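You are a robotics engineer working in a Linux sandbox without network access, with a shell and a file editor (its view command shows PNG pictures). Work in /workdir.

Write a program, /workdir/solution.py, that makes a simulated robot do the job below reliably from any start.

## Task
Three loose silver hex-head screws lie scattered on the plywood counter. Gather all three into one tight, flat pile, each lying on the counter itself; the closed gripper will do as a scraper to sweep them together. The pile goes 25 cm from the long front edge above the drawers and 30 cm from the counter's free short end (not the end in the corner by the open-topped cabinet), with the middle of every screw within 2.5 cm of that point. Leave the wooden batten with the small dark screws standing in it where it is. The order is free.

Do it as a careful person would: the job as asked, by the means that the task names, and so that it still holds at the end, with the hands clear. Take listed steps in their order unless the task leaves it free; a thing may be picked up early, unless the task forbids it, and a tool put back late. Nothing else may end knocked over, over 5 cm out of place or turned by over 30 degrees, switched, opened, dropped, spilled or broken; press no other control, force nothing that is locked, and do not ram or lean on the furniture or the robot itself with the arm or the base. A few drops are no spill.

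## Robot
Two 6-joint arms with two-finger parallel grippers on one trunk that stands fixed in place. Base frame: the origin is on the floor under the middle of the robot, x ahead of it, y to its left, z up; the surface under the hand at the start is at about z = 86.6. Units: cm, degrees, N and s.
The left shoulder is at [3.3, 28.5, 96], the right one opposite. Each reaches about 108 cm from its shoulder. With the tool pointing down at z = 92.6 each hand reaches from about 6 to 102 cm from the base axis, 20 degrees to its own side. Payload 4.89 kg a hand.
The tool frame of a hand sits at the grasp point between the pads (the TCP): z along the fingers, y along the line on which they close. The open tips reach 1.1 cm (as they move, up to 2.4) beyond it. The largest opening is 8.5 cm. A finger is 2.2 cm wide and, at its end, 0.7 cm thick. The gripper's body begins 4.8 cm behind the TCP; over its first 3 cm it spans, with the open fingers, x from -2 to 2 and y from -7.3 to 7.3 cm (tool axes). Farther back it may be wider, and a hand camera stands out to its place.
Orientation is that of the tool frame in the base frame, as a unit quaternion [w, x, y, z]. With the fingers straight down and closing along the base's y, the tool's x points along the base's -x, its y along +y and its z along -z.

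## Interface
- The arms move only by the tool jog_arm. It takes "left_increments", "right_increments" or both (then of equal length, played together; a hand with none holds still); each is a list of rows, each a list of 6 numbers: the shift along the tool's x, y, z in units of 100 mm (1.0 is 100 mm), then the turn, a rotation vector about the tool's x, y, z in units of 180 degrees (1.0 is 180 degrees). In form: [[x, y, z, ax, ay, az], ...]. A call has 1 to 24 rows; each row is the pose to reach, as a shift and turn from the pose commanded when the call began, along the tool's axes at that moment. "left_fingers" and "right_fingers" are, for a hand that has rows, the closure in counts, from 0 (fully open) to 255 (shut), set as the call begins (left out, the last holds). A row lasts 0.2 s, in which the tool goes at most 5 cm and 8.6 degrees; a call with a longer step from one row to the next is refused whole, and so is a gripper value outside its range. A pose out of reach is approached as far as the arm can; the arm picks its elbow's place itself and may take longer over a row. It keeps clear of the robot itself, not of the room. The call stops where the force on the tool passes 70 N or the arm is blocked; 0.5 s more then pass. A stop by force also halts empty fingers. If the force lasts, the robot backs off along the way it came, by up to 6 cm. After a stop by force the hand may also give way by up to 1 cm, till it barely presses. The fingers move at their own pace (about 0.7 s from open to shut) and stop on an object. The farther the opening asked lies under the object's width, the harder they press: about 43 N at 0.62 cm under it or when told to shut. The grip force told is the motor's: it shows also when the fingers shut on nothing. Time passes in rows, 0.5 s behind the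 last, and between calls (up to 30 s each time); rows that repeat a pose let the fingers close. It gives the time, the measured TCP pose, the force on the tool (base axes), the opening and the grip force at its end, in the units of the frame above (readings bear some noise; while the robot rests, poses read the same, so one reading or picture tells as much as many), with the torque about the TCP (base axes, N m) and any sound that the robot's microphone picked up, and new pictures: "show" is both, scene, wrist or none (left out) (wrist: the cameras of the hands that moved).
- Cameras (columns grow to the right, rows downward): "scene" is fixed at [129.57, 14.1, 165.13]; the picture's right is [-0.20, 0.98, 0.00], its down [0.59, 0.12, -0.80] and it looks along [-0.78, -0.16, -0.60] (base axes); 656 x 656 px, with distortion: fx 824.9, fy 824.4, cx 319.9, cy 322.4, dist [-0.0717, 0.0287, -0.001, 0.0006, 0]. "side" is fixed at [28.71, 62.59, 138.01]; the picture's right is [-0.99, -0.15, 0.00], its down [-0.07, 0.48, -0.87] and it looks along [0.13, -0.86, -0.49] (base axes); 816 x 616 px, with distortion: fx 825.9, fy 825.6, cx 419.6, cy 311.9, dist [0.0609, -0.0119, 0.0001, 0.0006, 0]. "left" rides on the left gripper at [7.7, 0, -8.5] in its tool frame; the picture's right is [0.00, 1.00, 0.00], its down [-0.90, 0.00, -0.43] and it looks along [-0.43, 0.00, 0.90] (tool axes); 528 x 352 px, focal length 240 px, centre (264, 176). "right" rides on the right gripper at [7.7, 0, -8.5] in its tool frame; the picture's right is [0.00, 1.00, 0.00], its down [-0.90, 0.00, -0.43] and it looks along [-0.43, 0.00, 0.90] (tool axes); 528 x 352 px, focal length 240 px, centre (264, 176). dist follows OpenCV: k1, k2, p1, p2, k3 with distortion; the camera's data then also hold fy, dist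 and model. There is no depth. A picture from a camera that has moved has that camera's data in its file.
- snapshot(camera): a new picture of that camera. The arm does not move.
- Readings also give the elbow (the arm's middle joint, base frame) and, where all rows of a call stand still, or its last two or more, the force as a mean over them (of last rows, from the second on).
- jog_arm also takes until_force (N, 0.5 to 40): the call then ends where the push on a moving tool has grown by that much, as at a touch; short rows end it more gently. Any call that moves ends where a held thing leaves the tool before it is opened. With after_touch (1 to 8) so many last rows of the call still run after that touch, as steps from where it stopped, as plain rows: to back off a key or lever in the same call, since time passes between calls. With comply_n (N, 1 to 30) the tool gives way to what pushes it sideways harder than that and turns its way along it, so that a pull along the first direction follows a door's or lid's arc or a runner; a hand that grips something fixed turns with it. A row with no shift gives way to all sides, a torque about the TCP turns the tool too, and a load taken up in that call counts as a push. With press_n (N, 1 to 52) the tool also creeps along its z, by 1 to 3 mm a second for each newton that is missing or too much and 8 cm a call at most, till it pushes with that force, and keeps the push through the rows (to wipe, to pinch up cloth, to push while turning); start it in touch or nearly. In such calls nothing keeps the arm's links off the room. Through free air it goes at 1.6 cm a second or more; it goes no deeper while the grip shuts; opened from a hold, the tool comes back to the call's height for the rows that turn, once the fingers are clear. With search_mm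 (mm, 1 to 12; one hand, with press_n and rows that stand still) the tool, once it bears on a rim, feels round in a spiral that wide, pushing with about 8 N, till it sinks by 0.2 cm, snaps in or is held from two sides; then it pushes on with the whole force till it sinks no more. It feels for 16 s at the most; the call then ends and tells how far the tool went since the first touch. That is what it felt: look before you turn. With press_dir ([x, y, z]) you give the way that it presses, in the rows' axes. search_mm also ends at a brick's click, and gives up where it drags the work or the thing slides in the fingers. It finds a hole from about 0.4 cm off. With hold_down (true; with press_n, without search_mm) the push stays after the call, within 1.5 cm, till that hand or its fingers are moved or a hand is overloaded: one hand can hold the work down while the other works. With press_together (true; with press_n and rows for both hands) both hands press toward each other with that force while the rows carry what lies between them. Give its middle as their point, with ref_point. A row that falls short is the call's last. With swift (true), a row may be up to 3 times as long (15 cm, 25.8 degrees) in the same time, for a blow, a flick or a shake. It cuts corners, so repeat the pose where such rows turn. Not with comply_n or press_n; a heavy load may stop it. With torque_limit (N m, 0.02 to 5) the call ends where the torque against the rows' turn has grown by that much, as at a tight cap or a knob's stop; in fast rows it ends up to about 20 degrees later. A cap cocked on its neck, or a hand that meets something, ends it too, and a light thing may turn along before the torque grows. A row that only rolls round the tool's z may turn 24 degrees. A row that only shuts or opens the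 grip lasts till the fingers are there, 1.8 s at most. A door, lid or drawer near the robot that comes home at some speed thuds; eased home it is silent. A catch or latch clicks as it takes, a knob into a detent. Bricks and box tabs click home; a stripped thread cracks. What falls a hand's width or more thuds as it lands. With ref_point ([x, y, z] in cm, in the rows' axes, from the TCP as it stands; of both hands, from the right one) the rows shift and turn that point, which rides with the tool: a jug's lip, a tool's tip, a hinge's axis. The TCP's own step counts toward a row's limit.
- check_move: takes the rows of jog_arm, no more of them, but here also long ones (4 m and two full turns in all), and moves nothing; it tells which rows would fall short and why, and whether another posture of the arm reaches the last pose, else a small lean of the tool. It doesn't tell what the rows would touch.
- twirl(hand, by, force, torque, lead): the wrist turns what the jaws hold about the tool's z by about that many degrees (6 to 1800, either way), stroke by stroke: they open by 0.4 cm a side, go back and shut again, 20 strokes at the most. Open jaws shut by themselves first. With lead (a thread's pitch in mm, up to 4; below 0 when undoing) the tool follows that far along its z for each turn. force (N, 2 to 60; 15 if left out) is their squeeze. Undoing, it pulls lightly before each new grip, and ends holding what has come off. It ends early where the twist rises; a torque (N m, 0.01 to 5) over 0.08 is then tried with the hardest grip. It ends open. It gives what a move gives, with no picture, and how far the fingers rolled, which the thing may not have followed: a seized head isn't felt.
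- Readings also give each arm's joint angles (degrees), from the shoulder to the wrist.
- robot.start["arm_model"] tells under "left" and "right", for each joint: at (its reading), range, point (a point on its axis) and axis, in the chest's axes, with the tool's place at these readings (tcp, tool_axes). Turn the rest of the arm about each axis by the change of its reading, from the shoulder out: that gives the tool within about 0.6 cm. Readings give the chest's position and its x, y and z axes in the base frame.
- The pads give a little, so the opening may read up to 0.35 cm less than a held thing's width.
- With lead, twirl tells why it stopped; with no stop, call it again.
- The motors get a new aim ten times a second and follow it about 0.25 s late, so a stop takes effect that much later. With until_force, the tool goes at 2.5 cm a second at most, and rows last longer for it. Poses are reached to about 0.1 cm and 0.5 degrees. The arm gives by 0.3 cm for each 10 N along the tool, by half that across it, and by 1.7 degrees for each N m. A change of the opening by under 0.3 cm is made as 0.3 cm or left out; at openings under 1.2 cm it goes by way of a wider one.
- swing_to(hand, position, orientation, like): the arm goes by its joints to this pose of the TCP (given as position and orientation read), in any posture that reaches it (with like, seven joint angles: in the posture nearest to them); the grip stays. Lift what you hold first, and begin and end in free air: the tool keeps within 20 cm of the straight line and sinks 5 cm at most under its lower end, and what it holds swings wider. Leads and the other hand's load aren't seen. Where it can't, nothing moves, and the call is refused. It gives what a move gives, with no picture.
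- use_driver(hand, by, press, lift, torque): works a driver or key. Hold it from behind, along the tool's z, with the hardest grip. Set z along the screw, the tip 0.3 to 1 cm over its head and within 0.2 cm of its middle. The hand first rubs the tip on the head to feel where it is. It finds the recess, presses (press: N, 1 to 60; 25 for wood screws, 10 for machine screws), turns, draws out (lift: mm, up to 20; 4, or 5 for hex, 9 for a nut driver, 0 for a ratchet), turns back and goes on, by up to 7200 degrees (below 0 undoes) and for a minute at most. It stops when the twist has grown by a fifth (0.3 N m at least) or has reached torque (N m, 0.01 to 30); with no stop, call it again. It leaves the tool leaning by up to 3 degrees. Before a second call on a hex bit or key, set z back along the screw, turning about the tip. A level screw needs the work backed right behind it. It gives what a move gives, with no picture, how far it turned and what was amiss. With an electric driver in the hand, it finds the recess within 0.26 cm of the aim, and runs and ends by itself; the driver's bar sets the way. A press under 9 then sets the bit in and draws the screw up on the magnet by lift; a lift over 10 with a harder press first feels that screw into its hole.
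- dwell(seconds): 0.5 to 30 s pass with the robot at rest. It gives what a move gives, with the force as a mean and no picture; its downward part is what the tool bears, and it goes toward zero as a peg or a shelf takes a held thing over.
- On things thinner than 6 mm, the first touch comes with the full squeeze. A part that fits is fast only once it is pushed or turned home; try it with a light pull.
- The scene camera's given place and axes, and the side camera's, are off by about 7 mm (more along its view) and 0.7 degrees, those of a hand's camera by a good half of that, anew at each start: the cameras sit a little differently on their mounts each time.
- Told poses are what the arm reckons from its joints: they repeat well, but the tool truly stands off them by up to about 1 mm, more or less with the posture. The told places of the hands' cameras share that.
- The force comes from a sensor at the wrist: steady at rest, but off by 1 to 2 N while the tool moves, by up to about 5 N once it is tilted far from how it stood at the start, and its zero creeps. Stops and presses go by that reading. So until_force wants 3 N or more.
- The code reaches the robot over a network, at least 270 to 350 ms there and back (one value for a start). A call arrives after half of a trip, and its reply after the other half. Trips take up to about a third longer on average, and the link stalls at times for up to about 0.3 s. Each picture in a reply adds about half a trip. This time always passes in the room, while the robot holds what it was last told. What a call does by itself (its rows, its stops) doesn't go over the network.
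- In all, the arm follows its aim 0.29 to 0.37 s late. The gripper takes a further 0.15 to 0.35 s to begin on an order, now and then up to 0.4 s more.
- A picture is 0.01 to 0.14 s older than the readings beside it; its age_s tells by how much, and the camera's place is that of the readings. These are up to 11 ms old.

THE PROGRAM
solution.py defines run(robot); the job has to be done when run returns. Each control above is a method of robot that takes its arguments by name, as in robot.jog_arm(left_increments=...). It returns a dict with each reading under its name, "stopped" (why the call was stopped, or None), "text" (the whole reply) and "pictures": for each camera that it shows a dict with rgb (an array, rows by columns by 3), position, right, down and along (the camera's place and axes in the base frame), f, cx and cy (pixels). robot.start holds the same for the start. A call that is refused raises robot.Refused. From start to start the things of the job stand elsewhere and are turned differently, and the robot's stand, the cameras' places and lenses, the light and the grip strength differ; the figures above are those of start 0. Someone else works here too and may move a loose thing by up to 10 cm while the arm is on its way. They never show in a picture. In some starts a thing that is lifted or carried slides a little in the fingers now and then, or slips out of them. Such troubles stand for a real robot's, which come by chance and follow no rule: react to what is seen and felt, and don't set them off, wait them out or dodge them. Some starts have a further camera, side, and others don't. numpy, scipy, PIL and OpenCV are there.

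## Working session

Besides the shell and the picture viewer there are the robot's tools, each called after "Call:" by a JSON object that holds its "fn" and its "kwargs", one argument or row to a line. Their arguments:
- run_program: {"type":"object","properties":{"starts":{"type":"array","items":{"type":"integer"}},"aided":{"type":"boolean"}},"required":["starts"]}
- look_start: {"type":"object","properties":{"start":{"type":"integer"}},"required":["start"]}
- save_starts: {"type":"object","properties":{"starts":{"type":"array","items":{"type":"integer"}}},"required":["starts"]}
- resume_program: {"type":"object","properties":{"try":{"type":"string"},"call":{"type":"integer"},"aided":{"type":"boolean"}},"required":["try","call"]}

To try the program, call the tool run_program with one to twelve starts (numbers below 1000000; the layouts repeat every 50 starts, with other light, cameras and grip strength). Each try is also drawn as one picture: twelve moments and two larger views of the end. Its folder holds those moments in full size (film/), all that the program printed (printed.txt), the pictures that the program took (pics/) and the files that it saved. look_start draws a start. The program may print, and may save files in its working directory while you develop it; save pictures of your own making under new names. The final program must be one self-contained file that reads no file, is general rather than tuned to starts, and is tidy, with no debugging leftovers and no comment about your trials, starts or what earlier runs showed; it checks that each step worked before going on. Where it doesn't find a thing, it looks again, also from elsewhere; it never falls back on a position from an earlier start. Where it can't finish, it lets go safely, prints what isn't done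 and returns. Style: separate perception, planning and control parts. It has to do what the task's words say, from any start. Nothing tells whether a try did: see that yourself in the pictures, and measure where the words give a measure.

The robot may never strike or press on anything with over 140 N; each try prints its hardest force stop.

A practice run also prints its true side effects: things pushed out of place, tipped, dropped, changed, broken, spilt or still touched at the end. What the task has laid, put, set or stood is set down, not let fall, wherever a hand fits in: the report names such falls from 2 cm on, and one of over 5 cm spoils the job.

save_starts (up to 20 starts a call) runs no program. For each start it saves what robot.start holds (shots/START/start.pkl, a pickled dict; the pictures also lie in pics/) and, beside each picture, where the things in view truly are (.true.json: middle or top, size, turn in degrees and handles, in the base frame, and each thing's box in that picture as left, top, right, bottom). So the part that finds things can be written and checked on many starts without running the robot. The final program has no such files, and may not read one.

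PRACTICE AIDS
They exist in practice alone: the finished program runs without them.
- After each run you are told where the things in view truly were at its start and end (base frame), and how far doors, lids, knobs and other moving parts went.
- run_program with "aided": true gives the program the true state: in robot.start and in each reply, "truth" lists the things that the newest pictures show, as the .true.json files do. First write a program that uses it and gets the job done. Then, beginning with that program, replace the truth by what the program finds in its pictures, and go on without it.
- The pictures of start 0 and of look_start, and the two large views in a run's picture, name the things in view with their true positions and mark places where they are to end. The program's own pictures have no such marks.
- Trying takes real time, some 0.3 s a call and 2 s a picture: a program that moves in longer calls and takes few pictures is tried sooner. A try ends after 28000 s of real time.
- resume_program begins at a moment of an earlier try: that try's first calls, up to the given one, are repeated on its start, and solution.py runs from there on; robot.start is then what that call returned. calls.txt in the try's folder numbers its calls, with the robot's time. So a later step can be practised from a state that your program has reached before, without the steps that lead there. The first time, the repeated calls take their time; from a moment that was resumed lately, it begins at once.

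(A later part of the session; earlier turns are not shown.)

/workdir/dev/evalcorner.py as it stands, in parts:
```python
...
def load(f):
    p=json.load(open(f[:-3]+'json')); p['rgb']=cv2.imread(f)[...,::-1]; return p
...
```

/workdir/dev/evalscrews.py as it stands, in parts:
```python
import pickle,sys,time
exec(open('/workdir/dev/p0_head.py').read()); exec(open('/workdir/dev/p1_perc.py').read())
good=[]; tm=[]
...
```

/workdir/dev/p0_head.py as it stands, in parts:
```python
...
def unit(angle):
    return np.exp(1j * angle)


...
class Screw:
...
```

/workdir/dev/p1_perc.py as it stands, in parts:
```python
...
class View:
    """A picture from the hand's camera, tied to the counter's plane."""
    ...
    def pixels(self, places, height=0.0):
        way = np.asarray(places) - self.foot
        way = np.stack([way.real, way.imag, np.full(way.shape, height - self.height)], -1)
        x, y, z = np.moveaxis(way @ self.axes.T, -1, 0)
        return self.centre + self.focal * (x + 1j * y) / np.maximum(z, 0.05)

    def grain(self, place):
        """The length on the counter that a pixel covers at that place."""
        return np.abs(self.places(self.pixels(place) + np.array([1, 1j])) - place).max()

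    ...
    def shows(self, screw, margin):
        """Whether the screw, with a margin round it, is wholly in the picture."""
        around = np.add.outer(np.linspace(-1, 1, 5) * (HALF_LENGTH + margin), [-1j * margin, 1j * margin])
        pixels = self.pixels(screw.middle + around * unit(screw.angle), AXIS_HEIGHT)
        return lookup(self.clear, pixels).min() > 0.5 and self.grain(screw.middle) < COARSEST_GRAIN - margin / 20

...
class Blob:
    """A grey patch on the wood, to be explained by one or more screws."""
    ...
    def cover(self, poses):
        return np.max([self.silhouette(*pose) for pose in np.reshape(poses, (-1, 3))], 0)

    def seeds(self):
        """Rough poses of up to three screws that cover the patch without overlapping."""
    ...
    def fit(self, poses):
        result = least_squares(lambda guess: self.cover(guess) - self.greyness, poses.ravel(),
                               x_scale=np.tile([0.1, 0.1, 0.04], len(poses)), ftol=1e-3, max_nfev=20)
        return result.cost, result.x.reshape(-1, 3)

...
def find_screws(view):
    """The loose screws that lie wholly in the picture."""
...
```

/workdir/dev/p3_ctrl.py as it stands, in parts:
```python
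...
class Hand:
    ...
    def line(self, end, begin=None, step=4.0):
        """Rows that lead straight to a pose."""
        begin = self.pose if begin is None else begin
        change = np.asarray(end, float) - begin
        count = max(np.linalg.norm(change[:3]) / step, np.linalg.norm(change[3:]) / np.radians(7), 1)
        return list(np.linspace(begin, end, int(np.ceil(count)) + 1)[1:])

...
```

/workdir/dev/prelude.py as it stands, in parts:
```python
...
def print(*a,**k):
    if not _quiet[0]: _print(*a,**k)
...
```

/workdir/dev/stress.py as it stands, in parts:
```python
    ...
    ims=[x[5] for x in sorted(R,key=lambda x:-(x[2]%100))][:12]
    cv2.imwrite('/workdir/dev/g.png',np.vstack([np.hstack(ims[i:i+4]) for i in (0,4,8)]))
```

Call:
{"fn": "run_program", "kwargs": {
  "starts": [22,23,26,28,25,24,27],
  "aided": true
}}

```text
start 22: the program ran to its end; ended at 1482 s after 413 calls; force stops 0; side effects: none; picture: runs/015_start22/film.png
truly, at the start (base frame, cm): lag screw middle [30.4, -4.4, 87.3], turned 110.0 degrees; lag screw middle [33.6, 14.1, 87.3], turned 110.0 degrees; lag screw middle [56.6, 2.6, 87.3], turned 110.0 degrees; first cleat screw middle [50.8, 21.4, 92.2], slid to 0.0 (shut 0.0, open 1.8); second cleat screw middle [50.3, 31.4, 92.2], slid to 0.0 (shut 0.0, open 1.8); cabinet cleat middle [50.0, 36.4, 88.5], turned 93.0 degrees; third cleat screw middle [49.7, 41.4, 92.2], slid to 0.0 (shut 0.0, open 1.8); fourth cleat screw middle [49.2, 51.4, 92.2], slid to 0.0 (shut 0.0, open 1.8); end cabinet drawer middle [42.7, 3.0, 74.4], slid to 0.0 (shut 0.0, open 42.0)
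truly, at the end (base frame, cm): lag screw middle [38.4, 10.4, 87.3], turned -118.0 degrees; lag screw middle [39.4, 8.3, 87.1], turned -127.0 degrees; lag screw middle [39.0, 9.4, 87.3], turned -122.0 degrees; first cleat screw middle [50.8, 21.4, 92.2], slid to 0.0 (shut 0.0, open 1.8); fourth cleat screw middle [49.2, 51.4, 92.2], slid to 0.0 (shut 0.0, open 1.8); second cleat screw middle [50.3, 31.4, 92.2], slid to 0.0 (shut 0.0, open 1.8); third cleat screw middle [49.7, 41.4, 92.2], slid to 0.0 (shut 0.0, open 1.8); cabinet cleat middle [50.0, 36.4, 88.5], turned 93.0 degrees; end cabinet drawer middle [42.7, 3.0, 74.4], slid to 0.0 (shut 0.0, open 42.0); knob cabinet top drawer middle [42.9, 59.0, 75.6], slid to 0.0 (shut 0.0, open 42.0)
truly, parts that move: first cleat screw slides from 0 (shut) to 18 (open) mm: 0 at the start, 0 to 0 on the way, 0 at the end; second cleat screw slides from 0 (shut) to 18 (open) mm: 0 at the start, 0 to 0 on the way, 0 at the end; third cleat screw slides from 0 (shut) to 18 (open) mm: 0 at the start, 0 to 0 on the way, 0 at the end; fourth cleat screw slides from 0 (shut) to 18 (open) mm: 0 at the start, 0 to 0 on the way, 0 at the end; end cabinet drawer slides from 0 (shut) to 420 (open) mm: 0 at the start, 0 to 0 on the way, 0 at the end; knob cabinet top drawer slides from 0 (shut) to 420 (open) mm: 0 at the start, 0 to 0 on the way, 0 at the end
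.5 2.2 57 -5.4,17.5/-74
freeing L9 T0 hs+1 e -0.4 1.6 44 -11.7,15.3/-35
freeing L9 T0 hs-1 e 0.1 1.9 51 -9.8,21.4/16
freeing L9 T0 hs+1 e 0.8 0.6 3 -8.5,13.8/13
freeing L9 T0 hs-1 e -0.3 1.8 -121 -11.6,19.7/-103
freeingfreeing L9 T0 hs+1 e 0.9 0.6 3 -4.6,16.7/71
freeing L9 T0 hs-1 e -0.5 2.1 58 -11.1,16.9/134
freeing L9 T0 hs+1 e -0.0 1.4 24 -6.3,21.9/154
freeing L9 T0 hs-1 e -0.9 2.3 62 -6.5,16.3/-145
freeing L9 T0 hs+1 e -1.1 2.1 61 -10.9,20.5/-85
freeing L9 T0 hs-1 e -0.9 2.6 64 -6.0,23.5/-21
freeing L9 T0 hs+1 e -1.4 2.1 60 -6.9,17.7/39
freeing L9 T0 hs-1 e 0.2 2.5 -112 -12.7,21.0/-74
freeing L8 T0 hs+1 e 0.9 0.6 -1 -4.5,21.7/100
freeing L9 T0 hs-1 e -0.9 2.2 64 -10.0,18.9/167
freeing L9 T0 hs-1 e -0.4 2.1 55 -9.6,12.2/-134
freeing L9 T0 hs+1 e 0.0 -0.0 0 -13.6,17.9/-140
freeingfreeing L9 T0 hs-1 e -0.1 2.1 53 -9.2,19.1/-24
freeing L9 T0 hs+1 e -0.1 1.1 12 -12.2,12.9/-18
freeing L9 T0 hs-1 e -0.8 2.4 62 -12.9,18.5/44
freeing L9 T0 hs+1 e 0.8 0.7 0 -7.5,12.8/43
freeing L9 T0 hs-1 e -0.7 2.3 60 -13.1,15.9/106
freeing L9 T0 hs+1 e 0.9 0.7 5 -5.5,17.7/108
freeing L9 T0 hs-1 e -0.9 2.1 63 -10.5,14.1/175
freeing L9 T0 hs+1 e -0.1 1.6 32 -10.4,21.0/-157
freeing L9 T0 hs+1 e -0.2 1.6 33 -12.6,28.3/-133
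freeing L9 T0 hs-1 e -0.1 1.9 49 -7.0,25.7/-85
freeing L9 T0 hs+1 e 0.0 -0.0 0 -13.9,26.4/-90
freeingfreeing L9 T0 hs-1 e 0.2 1.9 48 -9.6,29.9/-9
freeing L9 T0 hs+1 e 0.8 1.0 15 -11.2,22.3/1
freeing L9 T0 hs+1 e 0.8 1.0 13 -11.4,14.6/9
freeing L9 T0 hs+1 e 0.8 0.7 7 -10.7,6.9/12
freeing L9 T0 hs-1 e -0.2 2.1 54 -13.9,12.9/70
freeing L9 T0 hs+1 e 0.9 0.7 6 -6.8,9.7/71
freeing L9 T0 hs-1 e 0.0 -0.0 0 -13.2,12.0/76
freeingfreeing L9 T0 hs+1 e -0.1 1.3 18 -8.3,14.7/148
freeing L9 T0 hs-1 e -0.5 2.1 57 -9.4,8.9/-156
freeing L9 T0 hs+1 e -0.3 1.6 38 -12.5,14.9/-122
freeing L9 T0 hs-1 e -0.8 2.3 59 -6.9,14.1/-64
freeing L9 T0 hs+1 e -1.4 2.1 61 -11.4,10.6/-6
freeing L9 T0 hs-1 e -1.0 2.5 65 -13.4,15.8/60
freeing L10 T0 hs+1 e 0.8 0.9 11 -6.6,11.9/68
freeing L9 T0 hs-1 e -0.6 2.2 61 -13.0,12.3/133
freeing L9 T0 hs+1 e 0.0 0.0 0 -7.3,16.1/129
freeingfreeing L9 T0 hs-1 e -1.0 2.2 63 -9.8,11.9/-161
freeing L10 T0 hs+1 e -0.9 2.0 50 -13.0,17.3/-111
freeing L9 T0 hs-1 e -0.7 2.3 58 -7.2,17.6/-53
freeing L9 T0 hs+1 e -0.7 1.7 47 -11.8,13.4/-10
freeing L9 T0 hs-1 e -0.9 2.5 63 -13.4,18.8/53
freeing L10 T0 hs+1 e 0.9 0.8 6 -6.9,14.2/59
Not done: the pile did not come together; the screws lie 15.8, 14.6, 16.9 cm from the goal.
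goal (45.89-4.74j) depth 61.25 level 86.58 pics 106

start 23: the program ran to its end; ended at 477 s after 144 calls; force stops 0; side effects: none; picture: runs/015_start23/film.png
truly, at the start (base frame, cm): lag screw middle [36.8, -10.4, 87.3], turned 110.0 degrees; lag screw middle [36.2, 14.3, 87.3], turned 110.0 degrees; lag screw middle [59.8, 4.9, 87.3], turned 110.0 degrees; second cleat screw middle [55.3, 32.0, 92.2], slid to 0.0 (shut 0.0, open 1.8); first cleat screw middle [55.8, 22.0, 92.2], slid to 0.0 (shut 0.0, open 1.8); third cleat screw middle [54.7, 42.0, 92.2], slid to 0.0 (shut 0.0, open 1.8); cabinet cleat middle [55.0, 37.0, 88.5], turned 93.0 degrees; fourth cleat screw middle [54.2, 52.0, 92.2], slid to 0.0 (shut 0.0, open 1.8); hammer middle [94.0, 20.0, 104.6], turned 92.0 degrees
truly, at the end (base frame, cm): lag screw middle [51.2, -5.0, 87.1], turned 163.0 degrees; lag screw middle [51.6, -3.6, 87.2], turned -25.0 degrees; lag screw middle [51.2, -6.6, 87.3], turned -20.0 degrees; fourth cleat screw middle [54.2, 52.0, 92.2], slid to 0.0 (shut 0.0, open 1.8); first cleat screw middle [55.8, 22.0, 92.2], slid to 0.0 (shut 0.0, open 1.8); third cleat screw middle [54.7, 42.0, 92.2], slid to 0.0 (shut 0.0, open 1.8); cabinet cleat middle [55.0, 37.0, 88.5], turned 93.0 degrees; second cleat screw middle [55.3, 32.0, 92.2], slid to 0.0 (shut 0.0, open 1.8); end cabinet drawer middle [47.7, 3.0, 74.4], slid to 0.0 (shut 0.0, open 42.0); knob cabinet top drawer middle [47.9, 59.0, 75.6], slid to 0.0 (shut 0.0, open 42.0)
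truly, parts that move: second cleat screw slides from 0 (shut) to 18 (open) mm: 0 at the start, 0 to 0 on the way, 0 at the end; first cleat screw slides from 0 (shut) to 18 (open) mm: 0 at the start, 0 to 0 on the way, 0 at the end; third cleat screw slides from 0 (shut) to 18 (open) mm: 0 at the start, 0 to 0 on the way, 0 at the end; fourth cleat screw slides from 0 (shut) to 18 (open) mm: 0 at the start, 0 to 0 on the way, 0 at the end; knob cabinet top drawer slides from 0 (shut) to 420 (open) mm: 0 at the start, 0 to 0 on the way, 0 at the end; end cabinet drawer slides from 0 (shut) to 420 (open) mm: 0 at the start, 0 to 0 on the way, 0 at the end
SCENARIO batten_end 15 [((-15+19.4j), -70), ((-14.4-5.4j), -71), ((4.2+17.7j), 14)]
 L8 T-23 hs-1 e -0.1 -0.2 -0 -8.4,-5.3/-93
 L9 T41 hs-1 e 0.0 0.1 1 -2.5,-3.6/-51
 L6 T31 hs-1 e -0.0 0.1 1 -0.1,0.0/-19
 L10 T-53 hs-1 e -0.1 0.2 1 -7.1,18.6/-122
 L10 T-16 hs-1 e -0.2 -0.1 2 -1.7,12.8/-136
 L11 T-51 hs-1 e -0.2 0.7 1 2.5,5.8/175
 L7 T-19 hs-1 e -0.1 -0.4 -0 0.6,1.4/156
freeingfreeing L7 T0 hs+1 e -0.2 0.3 18 9.9,17.3/31
freeing L7 T0 hs+0 e 0.1 0.0 -1 15.1,20.5/30
 L12 T-39 hs+1 e -0.2 -0.6 -2 14.6,11.0/-11
 L12 T4 hs+1 e -0.2 0.1 -2 13.4,1.2/-9
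 L12 T-11 hs+1 e -0.2 0.2 -1 12.1,-8.8/-21
 L13 T-81 hs+1 e 0.1 -0.4 -2 3.8,-12.9/-104
 L13 T-77 hs+1 e 0.0 -0.4 -2 -1.2,-5.7/177
 L6 T-14 hs+1 e 0.0 -0.4 -2 0.2,-1.5/160
Done: the screws lie 1.5, 0.1, 1.5 cm from the goal.
goal (51.14-4.83j) depth 61.25 level 86.60 pics 42

start 26: the program ran to its end; ended at 364 s after 109 calls; force stops 0; side effects: none; picture: runs/015_start26/film.png
truly, at the start (base frame, cm): lag screw middle [31.2, -9.3, 87.3], turned 110.0 degrees; lag screw middle [34.4, 10.5, 87.3], turned 110.0 degrees; lag screw middle [61.3, 1.9, 87.3], turned 110.0 degrees; second cleat screw middle [50.3, 31.0, 92.2], slid to 0.0 (shut 0.0, open 1.8); first cleat screw middle [50.8, 21.0, 92.2], slid to 0.0 (shut 0.0, open 1.8); third cleat screw middle [49.7, 41.0, 92.2], slid to 0.0 (shut 0.0, open 1.8); hammer middle [89.0, 20.0, 104.6], turned 92.0 degrees; cabinet cleat middle [50.0, 36.0, 88.5], turned 93.0 degrees; fourth cleat screw middle [49.2, 51.0, 92.2], slid to 0.0 (shut 0.0, open 1.8); carpenter pencil middle [88.9, 51.0, 103.3], turned 98.0 degrees
truly, at the end (base frame, cm): lag screw middle [44.4, -4.9, 87.3], turned -80.0 degrees; lag screw middle [45.7, -5.0, 87.3], turned 100.0 degrees; lag screw middle [46.5, -4.4, 87.2], turned 112.0 degrees; fourth cleat screw middle [49.2, 51.2, 92.2], slid to 0.0 (shut 0.0, open 1.8); third cleat screw middle [49.7, 41.2, 92.2], slid to 0.0 (shut 0.0, open 1.8); first cleat screw middle [50.8, 21.2, 92.2], slid to 0.0 (shut 0.0, open 1.8); cabinet cleat middle [50.0, 36.2, 88.5], turned 93.0 degrees; second cleat screw middle [50.2, 31.2, 92.2], slid to 0.0 (shut 0.0, open 1.8); end cabinet drawer middle [42.7, 3.0, 74.4], slid to 0.0 (shut 0.0, open 42.0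)
truly, parts that move: second cleat screw slides from 0 (shut) to 18 (open) mm: 0 at the start, 0 to 0 on the way, 0 at the end; first cleat screw slides from 0 (shut) to 18 (open) mm: 0 at the start, 0 to 0 on the way, 0 at the end; third cleat screw slides from 0 (shut) to 18 (open) mm: 0 at the start, 0 to 0 on the way, 0 at the end; fourth cleat screw slides from 0 (shut) to 18 (open) mm: 0 at the start, 0 to 0 on the way, 0 at the end; knob cabinet top drawer slides from 0 (shut) to 420 (open) mm: 0 at the start, 0 to 0 on the way, 0 at the end; end cabinet drawer slides from 0 (shut) to 420 (open) mm: 0 at the start, 0 to 0 on the way, 0 at the end
SCENARIO batten 13 [((-14.9-4.3j), -71), ((-1+20.5j), -76), ((15.1+7j), -70)]
 L7 T9 hs+1 e 0.1 0.1 -2 9.8,4.0/-64
 L7 T-4 hs+1 e -0.0 -0.0 -1 4.4,1.3/-70
 L6 T-5 hs+1 e -0.1 -0.4 -2 -0.0,0.4/-77
 L11 T-2 hs-1 e -0.1 0.4 1 -6.0,-1.1/-71
 L6 T-6 hs-1 e 0.0 -0.2 -3 -1.4,-0.3/-80
freeingfreeing L7 T0 hs+1 e 0.7 0.4 7 -5.1,25.5/-68
 L11 T42 hs+1 e -0.1 0.1 -1 -10.7,19.1/-27
 L10 T6 hs+1 e -0.1 -0.6 -2 -15.2,11.4/-23
 L12 T60 hs+1 e -0.2 -0.0 -2 -14.3,2.6/35
 L12 T62 hs+1 e -0.2 -0.1 -3 -6.0,-1.3/93
 L6 T10 hs+1 e -0.1 0.3 -2 -1.5,-0.1/101
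Done: the screws lie 1.5, 0.4, 0.7 cm from the goal.
goal (45.98-4.69j) depth 61.25 level 86.59 pics 36

start 28: the program ran to its end; ended at 485 s after 143 calls; force stops 0; side effects: none; picture: runs/015_start28/film.png
truly, at the start (base frame, cm): lag screw middle [33.0, -3.5, 87.3], turned 110.0 degrees; lag screw middle [35.2, 10.4, 87.3], turned 110.0 degrees; lag screw middle [53.7, 0.7, 87.3], turned 110.0 degrees; first cleat screw middle [50.8, 20.5, 92.2], slid to 0.0 (shut 0.0, open 1.8); second cleat screw middle [50.3, 30.5, 92.2], slid to 0.0 (shut 0.0, open 1.8); third cleat screw middle [49.7, 40.5, 92.2], slid to 0.0 (shut 0.0, open 1.8); cabinet cleat middle [50.0, 35.5, 88.5], turned 93.0 degrees; fourth cleat screw middle [49.2, 50.5, 92.2], slid to 0.0 (shut 0.0, open 1.8)
truly, at the end (base frame, cm): lag screw middle [44.6, -4.8, 87.3], turned -106.0 degrees; lag screw middle [46.0, -4.8, 87.3], turned 76.0 degrees; lag screw middle [47.6, -5.5, 87.1], turned -96.0 degrees; fourth cleat screw middle [49.2, 50.5, 92.2], slid to 0.0 (shut 0.0, open 1.8); third cleat screw middle [49.7, 40.5, 92.2], slid to 0.0 (shut 0.0, open 1.8); first cleat screw middle [50.8, 20.5, 92.2], slid to 0.0 (shut 0.0, open 1.8); cabinet cleat middle [50.0, 35.5, 88.5], turned 93.0 degrees; second cleat screw middle [50.3, 30.5, 92.2], slid to 0.0 (shut 0.0, open 1.8); end cabinet drawer middle [42.7, 3.0, 74.4], slid to 0.0 (shut 0.0, open 42.0)
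truly, parts that move: first cleat screw slides from 0 (shut) to 18 (open) mm: 0 at the start, 0 to 0 on the way, 0 at the end; second cleat screw slides from 0 (shut) to 18 (open) mm: 0 at the start, 0 to 0 on the way, 0 at the end; third cleat screw slides from 0 (shut) to 18 (open) mm: 0 at the start, 0 to 0 on the way, 0 at the end; fourth cleat screw slides from 0 (shut) to 18 (open) mm: 0 at the start, 0 to 0 on the way, 0 at the end; knob cabinet top drawer slides from 0 (shut) to 420 (open) mm: 0 at the start, 0 to 0 on the way, 0 at the end; end cabinet drawer slides from 0 (shut) to 420 (open) mm: 0 at the start, 0 to 0 on the way, 0 at the end
SCENARIO batten_end 19 [((-13+1.4j), -70), ((-10.8+15.3j), -71), ((4.5+16.1j), -174)]
 L11 T-30 hs-1 e 0.0 -0.0 2 -4.3,1.0/-99
 L6 T-6 hs-1 e -0.1 0.0 1 -0.0,0.1/-104
 L10 T61 hs+1 e -0.1 -0.0 -2 -15.4,10.0/-11
 L10 T62 hs+1 e 0.0 -0.1 -1 -13.1,3.1/50
 L10 T36 hs+1 e -0.0 0.2 -2 -5.8,1.5/84
 L7 T-8 hs+1 e 0.1 -0.3 -2 -1.4,0.0/74
freeingfreeing L7 T0 hs-1 e 0.4 -0.9 -12 10.3,13.6/173
freeing L7 T0 hs-1 e 0.2 -0.1 -3 16.4,12.7/170
 L12 T-21 hs-1 e -0.0 0.9 7 15.0,2.6/156
 L8 T-44 hs-1 e -0.0 0.0 3 11.2,-1.1/114
 L8 T-35 hs-1 e -0.1 -0.4 1 5.9,-1.0/81
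 L6 T1 hs-1 e -0.1 0.4 2 1.5,-0.7/83
Done: the screws lie 0.2, 1.5, 1.6 cm from the goal.
goal (46.14-4.85j) depth 61.25 level 86.61 pics 49

start 25: the program ran to its end; ended at 328 s after 98 calls; force stops 0; side effects: none; picture: runs/015_start25/film.png
truly, at the start (base frame, cm): lag screw middle [30.6, -4.3, 87.3], turned 110.0 degrees; lag screw middle [31.9, 13.3, 87.3], turned 110.0 degrees; lag screw middle [62.6, 5.2, 87.3], turned 110.0 degrees; first cleat screw middle [50.8, 22.5, 92.2], slid to 0.0 (shut 0.0, open 1.8); second cleat screw middle [50.3, 32.5, 92.2], slid to 0.0 (shut 0.0, open 1.8); third cleat screw middle [49.7, 42.5, 92.2], slid to 0.0 (shut 0.0, open 1.8); cabinet cleat middle [50.0, 37.5, 88.5], turned 93.0 degrees; hammer middle [89.0, 20.0, 104.6], turned 92.0 degrees; fourth cleat screw middle [49.2, 52.5, 92.2], slid to 0.0 (shut 0.0, open 1.8)
truly, at the end (base frame, cm): lag screw middle [46.1, -4.9, 87.1], turned -75.0 degrees; lag screw middle [47.4, -4.6, 87.3], turned 104.0 degrees; lag screw middle [44.4, -5.0, 87.2], turned 108.0 degrees; fourth cleat screw middle [49.2, 52.5, 92.2], slid to 0.0 (shut 0.0, open 1.8); third cleat screw middle [49.7, 42.5, 92.2], slid to 0.0 (shut 0.0, open 1.8); first cleat screw middle [50.8, 22.5, 92.2], slid to 0.0 (shut 0.0, open 1.8); cabinet cleat middle [50.0, 37.5, 88.5], turned 93.0 degrees; second cleat screw middle [50.3, 32.5, 92.2], slid to 0.0 (shut 0.0, open 1.8); end cabinet drawer middle [42.7, 3.0, 74.4], slid to 0.0 (shut 0.0, open 42.0); knob cabinet top drawer middle [42.9, 59.0, 75.6], slid to 0.0 (shut 0.0, open 42.0)
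truly, parts that move: first cleat screw slides from 0 (shut) to 18 (open) mm: 0 at the start, 0 to 0 on the way, 0 at the end; second cleat screw slides from 0 (shut) to 18 (open) mm: 0 at the start, 0 to 0 on the way, 0 at the end; third cleat screw slides from 0 (shut) to 18 (open) mm: 0 at the start, 0 to 0 on the way, 0 at the end; fourth cleat screw slides from 0 (shut) to 18 (open) mm: 0 at the start, 0 to 0 on the way, 0 at the end; knob cabinet top drawer slides from 0 (shut) to 420 (open) mm: 0 at the start, 0 to 0 on the way, 0 at the end; end cabinet drawer slides from 0 (shut) to 420 (open) mm: 0 at the start, 0 to 0 on the way, 0 at the end
SCENARIO front 10 [((-18.8-0.3j), -72), ((-14.3+18.4j), -70), ((16.4+10.2j), -69)]
 L4 T20 hs-1 e 0.2 -0.0 0 -11.9,19.7/-50
 L11 T59 hs+1 e -0.1 0.2 -2 -14.8,11.6/7
 L11 T29 hs+1 e -0.1 -0.3 -2 -12.8,2.5/34
 L13 T59 hs+1 e -0.0 -0.0 -3 -4.4,-1.0/90
 L6 T15 hs+1 e -0.0 0.3 -2 -0.0,0.0/103
 L9 T28 hs+1 e -0.1 0.2 -2 11.3,5.9/-45
 L9 T-22 hs+1 e -0.1 -0.1 -1 5.8,1.6/-69
 L6 T-8 hs+1 e -0.1 -0.1 -3 1.4,0.5/-79
 L8 T-29 hs-1 e -0.0 -0.0 2 -12.3,-0.4/-99
 L8 T13 hs-1 e 0.0 -0.0 1 -5.8,-1.3/-85
 L6 T8 hs-1 e 0.0 0.4 2 -1.5,0.1/-75
Done: the screws lie 0.1, 1.5, 1.4 cm from the goal.
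goal (46.06-4.87j) depth 61.25 level 86.61 pics 33

start 24: the program ran to its end; ended at 311 s after 94 calls; force stops 0; side effects: none; picture: runs/015_start24/film.png
truly, at the start (base frame, cm): lag screw middle [32.4, -22.7, 87.3], turned 110.0 degrees; lag screw middle [33.0, 5.1, 87.3], turned 110.0 degrees; lag screw middle [60.9, -4.0, 87.3], turned 110.0 degrees; first cleat screw middle [50.8, 14.0, 92.2], slid to 0.0 (shut 0.0, open 1.8); second cleat screw middle [50.3, 24.0, 92.2], slid to 0.0 (shut 0.0, open 1.8); cabinet cleat middle [50.0, 29.0, 88.5], turned 93.0 degrees; third cleat screw middle [49.7, 34.0, 92.2], slid to 0.0 (shut 0.0, open 1.8); hammer middle [89.0, 15.0, 104.6], turned 92.0 degrees; end cabinet drawer middle [42.7, -2.0, 74.4], slid to 0.0 (shut 0.0, open 42.0); fourth cleat screw middle [49.2, 44.0, 92.2], slid to 0.0 (shut 0.0, open 1.8)
truly, at the end (base frame, cm): lag screw middle [45.8, -10.0, 87.2], turned -79.0 degrees; lag screw middle [44.4, -10.4, 87.3], turned 106.0 degrees; lag screw middle [47.2, -9.1, 87.2], turned 100.0 degrees; fourth cleat screw middle [49.2, 44.0, 92.2], slid to 0.0 (shut 0.0, open 1.8); first cleat screw middle [50.8, 14.0, 92.2], slid to 0.0 (shut 0.0, open 1.8); third cleat screw middle [49.7, 34.0, 92.2], slid to 0.0 (shut 0.0, open 1.8); end cabinet drawer middle [42.7, -2.0, 74.4], slid to 0.0 (shut 0.0, open 42.0); second cleat screw middle [50.3, 24.0, 92.2], slid to 0.0 (shut 0.0, open 1.8); cabinet cleat middle [50.0, 29.0, 88.5], turned 93.0 degrees; cabinet hinge middle [50.2, -21.0, 72.1], turned -171.0 degrees; cabinet hinge middle [34.4, -21.0, 72.1], turned -2.0 degrees; cabinet hinge middle [66.1, -21.0, 72.1], turned 3.0 degrees
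truly, parts that move: first cleat screw slides from 0 (shut) to 18 (open) mm: 0 at the start, 0 to 0 on the way, 0 at the end; second cleat screw slides from 0 (shut) to 18 (open) mm: 0 at the start, 0 to 0 on the way, 0 at the end; third cleat screw slides from 0 (shut) to 18 (open) mm: 0 at the start, 0 to 0 on the way, 0 at the end; end cabinet drawer slides from 0 (shut) to 420 (open) mm: 0 at the start, 0 to 0 on the way, 0 at the end; fourth cleat screw slides from 0 (shut) to 18 (open) mm: 0 at the start, 0 to 0 on the way, 0 at the end; knob cabinet top drawer slides from 0 (shut) to 420 (open) mm: 0 at the start, 0 to 0 on the way, 0 at the end
SCENARIO end 11 [((-18.6-14.4j), -72), ((-13+15.2j), -70), ((14.9+6.1j), -69)]
 L4 T20 hs-1 e 0.1 -0.0 -2 -10.8,16.5/-51
 L10 T50 hs+1 e -0.1 -0.1 -2 -14.3,9.4/-4
 L10 T47 hs+1 e -0.1 -0.2 -0 -12.0,1.7/43
 L12 T50 hs+1 e -0.2 -0.1 -3 -4.5,-1.1/89
 L6 T16 hs+1 e -0.1 0.2 -3 -0.1,-0.1/102
 L12 T-2 hs+1 e 0.0 -0.1 -1 5.8,1.4/-73
 L6 T-9 hs+1 e 0.0 -0.3 -4 1.3,0.9/-85
 L11 T37 hs-1 e -0.1 0.7 2 -12.6,-7.8/-33
 L12 T-34 hs-1 e -0.2 0.3 3 -6.0,-1.3/-65
 L7 T-12 hs-1 e -0.1 -0.3 1 -1.5,-0.4/-75
Done: the screws lie 1.5, 0.2, 1.5 cm from the goal.
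goal (45.95-9.92j) depth 61.25 level 86.59 pics 33

start 27: the program ran to its end; ended at 348 s after 104 calls; force stops 0; side effects: none; picture: runs/015_start27/film.png
truly, at the start (base frame, cm): lag screw middle [34.2, -5.8, 87.3], turned 110.0 degrees; lag screw middle [33.1, 14.6, 87.3], turned 110.0 degrees; lag screw middle [65.4, 6.5, 87.3], turned 110.0 degrees; hammer middle [89.0, 20.0, 104.6], turned 92.0 degrees; second cleat screw middle [50.2, 32.0, 92.2], slid to 0.0 (shut 0.0, open 1.8); first cleat screw middle [50.8, 22.0, 92.2], slid to 0.0 (shut 0.0, open 1.8); third cleat screw middle [49.7, 42.0, 92.2], slid to 0.0 (shut 0.0, open 1.8); cabinet cleat middle [50.0, 37.0, 88.5], turned 93.0 degrees
truly, at the end (base frame, cm): lag screw middle [44.6, -4.8, 87.1], turned -89.0 degrees; lag screw middle [46.1, -5.0, 87.3], turned 89.0 degrees; lag screw middle [47.5, -4.7, 87.3], turned 91.0 degrees; third cleat screw middle [49.7, 42.0, 92.2], slid to 0.0 (shut 0.0, open 1.8); first cleat screw middle [50.8, 22.0, 92.2], slid to 0.0 (shut 0.0, open 1.8); cabinet cleat middle [50.0, 37.0, 88.5], turned 93.0 degrees; second cleat screw middle [50.2, 32.0, 92.2], slid to 0.0 (shut 0.0, open 1.8); end cabinet drawer middle [42.7, 3.0, 74.4], slid to 0.0 (shut 0.0, open 42.0); cabinet hinge middle [50.3, -16.0, 72.1], turned -171.0 degrees; knob cabinet top drawer middle [42.9, 59.0, 75.6], slid to 0.0 (shut 0.0, open 42.0); cabinet hinge middle [34.4, -16.0, 72.1], turned -2.0 degrees; cabinet hinge middle [66.1, -15.9, 72.1], turned 3.0 degrees
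truly, parts that move: second cleat screw slides from 0 (shut) to 18 (open) mm: 0 at the start, 0 to 0 on the way, 0 at the end; first cleat screw slides from 0 (shut) to 18 (open) mm: 0 at the start, 0 to 0 on the way, 0 at the end; third cleat screw slides from 0 (shut) to 18 (open) mm: 0 at the start, 0 to 0 on the way, 0 at the end; knob cabinet top drawer slides from 0 (shut) to 420 (open) mm: 0 at the start, 0 to 0 on the way, 0 at the end; end cabinet drawer slides from 0 (shut) to 420 (open) mm: 0 at the start, 0 to 0 on the way, 0 at the end
SCENARIO wall 14 [((-13+19.5j), -70), ((-12-1j), -70), ((25.7+14.2j), -68)]
 L9 T-18 hs-1 e -0.1 0.0 0 -4.6,-0.0/-88
 L6 T-2 hs-1 e -0.1 -0.1 1 -0.1,-0.1/-89
 L10 T21 hs+1 e -0.1 -0.0 -3 19.3,9.4/-50
 L9 T3 hs+1 e -0.0 -0.1 -2 13.3,3.8/-48
 L10 T-31 hs+1 e 0.0 -0.3 -2 5.9,0.5/-82
 L6 T-7 hs+1 e 0.1 -0.0 -2 1.3,0.3/-91
 L4 T20 hs-1 e 0.1 -0.1 -1 -10.8,20.8/-51
 L11 T55 hs+1 e -0.2 0.1 -3 -14.1,13.4/1
 L11 T26 hs+1 e -0.2 -0.2 -1 -12.9,5.0/25
 L12 T54 hs+1 e -0.1 -0.0 -3 -6.0,0.0/76
 L6 T15 hs+1 e -0.1 0.4 -2 -1.6,0.1/89
Done: the screws lie 1.5, 0.1, 1.4 cm from the goal.
goal (45.97-4.8j) depth 61.25 level 86.59 pics 37
```

```bash
cd /workdir && head -24 runs/015_start22/printed.txt | cut -c1-200; cat > dev/t.py <<'E'
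import pickle,numpy as np
L=pickle.load(open('runs/015_start22/log.pkl','rb'))
for i in list(range(18,36))+[60,61,62,104,105]:
    e=L[i]; T=[t for t in e[2] if t['name']=='lag screw']
    print(i,[(t['centre'][0],t['centre'][1],t['centre'][2],int(t['yaw'])) for t in T],'|',[(round(float(s['middle'].real),1),round(float(s['middle'].imag),1),int(np.degrees(s['angle']))) for s in e[4]])
L=pickle.load(open('runs/015_start26/log.pkl','rb'))
print([(i,t['centre'][1]) for i,e in enumerate(L) for t in e[2] if t['name']=='cabinet cleat'])
E
python3 dev/t.py
```

```text
SCENARIO jumble 18 [((-15.6+0.5j), -70), ((2.1-1.1j), -99), ((1.3+0.1j), -107)]
 L3 T0 hs+1 e 0.9 -0.0 -2 -0.7,0.7/-109
 L12 T-27 hs-1 e -0.1 0.4 1 -5.9,1.8/-96
 L7 T-8 hs-1 e 0.1 -0.4 -8 -1.4,0.2/-112
freeing L8 T0 hs+1 e 0.9 -0.1 -5 -6.9,2.7/-112
freeing L10 T0 hs+1 e 0.1 0.8 16 -12.5,8.6/-124
freeing L9 T0 hs-1 e -0.2 2.1 50 -6.6,7.1/-74
freeing L9 T0 hs+1 e -1.1 2.0 59 -12.1,4.7/-21
freeing L9 T0 hs-1 e -0.4 2.3 57 -12.2,10.7/37
freeing L9 T0 hs+1 e 0.9 0.6 5 -8.1,4.1/36
freeing L9 T0 hs-1 e -0.5 1.9 -117 -13.3,8.0/-76
freeingfreeing L9 T0 hs+1 e -0.0 1.2 19 -6.6,9.1/115
freeing L9 T0 hs-1 e -0.6 2.0 57 -10.7,5.1/172
freeing L9 T0 hs+1 e -0.1 1.5 27 -9.9,11.9/-167
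freeing L9 T0 hs+1 e -0.4 1.7 45 -11.0,19.4/-130
freeing L9 T0 hs-1 e -0.5 2.2 57 -5.4,17.5/-74
freeing L9 T0 hs+1 e -0.4 1.6 44 -11.7,15.3/-35
freeing L9 T0 hs-1 e 0.1 1.9 51 -9.8,21.4/16
freeing L9 T0 hs+1 e 0.8 0.6 3 -8.5,13.8/13
freeing L9 T0 hs-1 e -0.3 1.8 -121 -11.6,19.7/-103
freeingfreeing L9 T0 hs+1 e 0.9 0.6 3 -4.6,16.7/71
freeing L9 T0 hs-1 e -0.5 2.1 58 -11.1,16.9/134
freeing L9 T0 hs+1 e -0.0 1.4 24 -6.3,21.9/154
freeing L9 T0 hs-1 e -0.9 2.3 62 -6.5,16.3/-145
18 [(30.4, -4.4, 87.3, 110), (45.1, -4.1, 87.3, 71), (45.8, -5.3, 87.3, 76)] | [(30.3, -4.2, -70), (45.7, -5.2, -104), (45.2, -4.0, -109)]
19 [(40.2, -3.2, 87.2, 82), (45.1, -4.1, 87.3, 71), (45.8, -5.3, 87.3, 76)] | [(40.0, -3.0, -96), (45.6, -5.2, -104), (45.1, -3.9, -109)]
20 [(44.5, -4.7, 87.2, 66), (45.6, -4.2, 87.3, 74), (46.3, -5.4, 87.3, 79)] | [(44.5, -4.5, -111), (46.2, -5.3, -101), (45.6, -4.0, -106)]
21 [(39.6, -3.4, 87.3, 73), (37.9, -0.3, 87.1, 39), (39.0, -2.1, 87.3, 68)] | [(37.9, -0.2, -140), (39.5, -3.3, -107), (39.0, -2.0, -111)]
22 [(33.4, 3.8, 87.3, 56), (32.7, 6.0, 87.1, 45), (33.0, 4.9, 87.3, 51)] | [(33.4, 3.9, -124), (32.8, 6.1, -133), (33.0, 5.0, -127)]
23 [(40.5, 1.9, 87.3, 110), (38.3, 2.6, 87.1, 99), (39.4, 2.2, 87.3, 105)] | [(39.3, 2.3, -74), (38.3, 2.8, -79), (40.4, 2.0, -70)]
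24 [(33.9, -0.1, 87.3, 158), (31.8, -1.2, 87.1, 148), (32.9, -0.7, 87.3, 154)] | [(31.8, -1.1, -29), (33.8, -0.1, -20), (32.9, -0.6, -24)]
25 [(33.6, 7.0, 87.3, -140), (33.7, 4.8, 87.1, -151), (33.7, 5.9, 87.3, -145)] | [(33.6, 7.1, 40), (33.7, 6.0, 36), (33.7, 4.9, 31)]
26 [(37.7, 0.4, 87.3, -140), (37.8, -1.9, 87.1, -150), (37.8, -0.7, 87.3, -144)] | [(37.7, -1.8, 31), (37.7, 0.4, 41), (37.7, -0.7, 36)]
27 [(31.4, 3.4, 87.3, -75), (33.5, 2.6, 87.1, -85), (32.5, 3.1, 87.3, -79)] | [(31.5, 3.5, 106), (32.6, 3.3, -75)]
28 [(31.4, 3.4, 87.3, -75), (33.5, 2.6, 87.1, -85), (32.5, 3.1, 87.3, -79)] | [(31.5, 3.5, 106), (32.6, 3.3, -75)]
29 [(31.4, 3.4, 87.3, -75), (33.5, 2.6, 87.1, -85), (32.5, 3.1, 87.3, -79)] | []
30 [(31.4, 3.4, 87.3, -75), (33.5, 2.6, 87.1, -85), (32.5, 3.1, 87.3, -79)] | []
31 [(31.4, 3.4, 87.3, -75), (33.5, 2.6, 87.1, -85), (32.5, 3.1, 87.3, -79)] | [(32.4, 3.2, 101), (31.4, 3.6, 105), (33.4, 2.6, 96)]
32 [(31.4, 3.4, 87.3, -75), (33.5, 2.6, 87.1, -85), (32.5, 3.1, 87.3, -79)] | [(32.5, 3.1, 101), (31.4, 3.5, 105), (33.5, 2.6, 95)]
33 [(39.2, 4.3, 87.3, -66), (41.4, 3.8, 87.1, -76), (40.4, 4.1, 87.3, -70)] | [(41.4, 3.8, 105), (40.4, 4.1, 110), (39.3, 4.4, 114)]
34 [(34.5, -0.7, 87.3, -4), (36.0, 1.0, 87.1, -15), (35.2, 0.2, 87.3, -9)] | [(34.5, -0.5, 175), (36.1, 1.1, 166), (35.2, 0.3, 171)]
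35 [(36.1, 7.1, 87.3, 14), (37.0, 9.1, 87.1, 3), (36.5, 8.1, 87.3, 9)] | [(37.1, 9.2, -175), (36.0, 7.2, -166), (36.5, 8.2, -170)]
60 [(31.5, 10.9, 87.3, 102), (29.4, 12.0, 87.1, 91), (30.4, 11.4, 87.3, 97)] | [(29.6, 12.3, -86), (30.4, 11.7, -81), (31.4, 11.3, -77)]
61 [(31.5, 10.9, 87.3, 102), (29.4, 12.0, 87.1, 91), (30.4, 11.4, 87.3, 97)] | [(29.4, 12.1, -88), (30.4, 11.5, -82), (31.4, 11.0, -77)]
62 [(37.6, 14.9, 87.3, 160), (35.7, 13.7, 87.1, 150), (36.6, 14.3, 87.3, 156)] | [(35.7, 13.8, -29), (37.6, 15.0, -20), (36.7, 14.3, -24)]
104 [(31.9, 15.3, 87.3, -129), (33.0, 12.8, 87.1, -127), (32.5, 14.0, 87.3, -127)] | [(33.0, 12.9, 53), (32.5, 14.1, 53), (31.9, 15.3, 51)]
105 [(38.4, 10.4, 87.3, -118), (39.4, 8.3, 87.1, -127), (39.0, 9.4, 87.3, -122)] | [(38.9, 9.4, 59), (39.3, 8.3, 54), (38.5, 10.4, 63)]
[(0, 36.0), (1, 36.0), (2, 36.0), (3, 36.0), (4, 36.0), (5, 36.0), (6, 36.0), (7, 36.0), (8, 36.0), (9, 36.0), (10, 36.0), (11, 36.0), (12, 36.0), (13, 36.0), (14, 36.0), (15, 36.0), (16, 36.0), (17, 36.0), (18, 36.0), (19, 36.0), (20, 36.0), (21, 36.0), (22, 36.0), (23, 36.0), (24, 36.0), (25, 36.0), (26, 36.0), (27, 36.0), (28, 36.0), (29, 36.2), (30, 36.2), (31, 36.2), (32, 36.2), (33, 36.2), (34, 36.2), (35, 36.2)]
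```

```bash
cd /workdir && cat > dev/t.py <<'E'
import pickle
exec(open('dev/p0_head.py').read()); exec(open('dev/p1_perc.py').read())
L=pickle.load(open('runs/015_start22/log.pkl','rb'))
bad=[];ims=[]
for i,e in enumerate(L):
    if i<20: continue
    v=View(e[1],86.58,np.zeros(6)); T=[Screw(complex(*t['centre'][:2]),np.radians(t['yaw'])) for t in e[2] if t['name']=='lag screw']
    vis=[t for t in T if v.shows(t,1.0)]
    S=find_screws(v)
    if len(S)<len(vis):
        bad.append((i,len(S),len(vis),round(v.grain(T[0].middle),2)))
        p=v.pixels(np.mean([t.middle for t in T]),.6); r=int(6/v.grain(T[0].middle)); im=np.pad(np.asarray(e[1]['rgb']),((99,99),(99,99),(0,0)))[int(p.imag)+99-r:int(p.imag)+99+r,int(p.real)+99-r:int(p.real)+99+r]
        im=cv2.resize(im,(240,240),interpolation=cv2.INTER_CUBIC)[:,:,::-1].copy()
        for s in S:
            q=[(v.pixels(s.middle+k*unit(s.angle),.65)-complex(int(p.real)-r,int(p.imag)-r))*120/r for k in(-3,3)]
            cv2.line(im,*[(int(z.real),int(z.imag)) for z in q],(0,0,255),1)
        cv2.putText(im,str(i),(3,15),0,.5,(255,255,255)); ims.append(im)
print(bad,len(L))
ims=ims[:10]; ims+=[ims[0]*0]*(-len(ims)%5)
cv2.imwrite('dev/g.png',np.vstack([np.hstack(ims[i:i+5]) for i in range(0,len(ims),5)]))
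E
python3 dev/t.py
```

```text
[(43, 2, 3, np.float64(0.17)), (52, 0, 3, np.float64(0.08)), (75, 0, 3, np.float64(0.18)), (91, 0, 3, np.float64(0.09))] 106
```

View /workdir/dev/g.png

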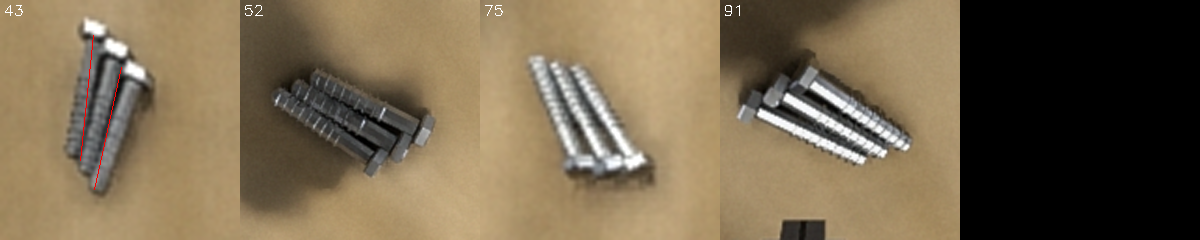

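```bash
cd /workdir && cat > dev/t.py <<'E'
import pickle
exec(open('dev/p0_head.py').read()); exec(open('dev/p1_perc.py').read())
L=pickle.load(open('runs/015_start22/log.pkl','rb'))
_s=Blob.screws
def s2(self):
    p=self.seeds()
    if len(p):
        c,q=self.fit(p); cv=self.cover(q)
        print('  seeds',np.round(p,1).tolist(),'iou %.2f'%(np.minimum(cv,self.greyness).sum()/np.maximum(cv,self.greyness).sum()),'area ratio %.2f'%(self.greyness.sum()/cv.sum()))
    r=_s(self); print('  ->',len(r)); return r
Blob.screws=s2
for i in (26,27,28,29,30,43,52,75,91):
    e=L[i]; v=View(e[1],86.58,np.zeros(6)); T=[Screw(complex(*t['centre'][:2]),np.radians(t['yaw'])) for t in e[2] if t['name']=='lag screw']
    print(i,[v.shows(t,.4) for t in T]); print('  n',len(find_screws(v)))
E
python3 dev/t.py
```

```text
26 [np.True_, np.True_, np.True_]
  seeds [[38.3, -1.1, 0.6], [38.3, -2.2, 0.5], [37.9, -0.3, 0.7]] iou 0.73 area ratio 1.34
  -> 3
  n 3
27 [np.True_, np.True_, np.True_]
  seeds [[31.7, 3.2, 1.8], [32.6, 2.8, 1.7], [33.4, 2.4, 1.6]] iou 0.74 area ratio 1.32
  -> 3
  seeds [[24.2, 31.1, 1.2]] iou 0.66 area ratio 1.10
  -> 1
  n 3
28 [np.False_, np.False_, np.False_]
  n 0
29 [np.True_, np.True_, np.True_]
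  seeds [[32.2, 3.2, 1.6], [31.2, 3.8, 1.6], [30.9, 4.6, 2.3]] iou 0.64 area ratio 1.50
  -> 3
  n 3
30 [np.True_, np.True_, np.True_]
  seeds [[30.8, 3.5, 2.0], [31.2, 3.3, 1.6], [32.3, 2.7, 1.7]] iou 0.68 area ratio 1.41
  -> 3
  n 3
43 [np.True_, np.True_, np.True_]
  seeds [[32.4, 15.6, 1.5], [33.4, 14.9, 1.3], [33.1, 18.6, 2.4]] iou 0.60 area ratio 1.51
  -> 3
  n 2
52 [np.True_, np.True_, np.True_]
  seeds [[35.0, 14.6, 1.7], [34.0, 15.3, 1.7]] iou 0.52 area ratio 1.84
  -> 0
  n 0
75 [np.True_, np.True_, np.True_]
  seeds [[23.0, 38.7, 1.7]] iou 0.63 area ratio 1.14
  -> 1
  seeds [[30.2, 20.4, 2.0], [29.0, 20.6, 1.9]] iou 0.53 area ratio 1.74
  -> 0
  n 0
91 [np.True_, np.True_, np.True_]
  seeds [[39.6, 8.8, 2.1], [38.4, 9.2, 2.0]] iou 0.47 area ratio 1.97
  -> 0
  n 0
```

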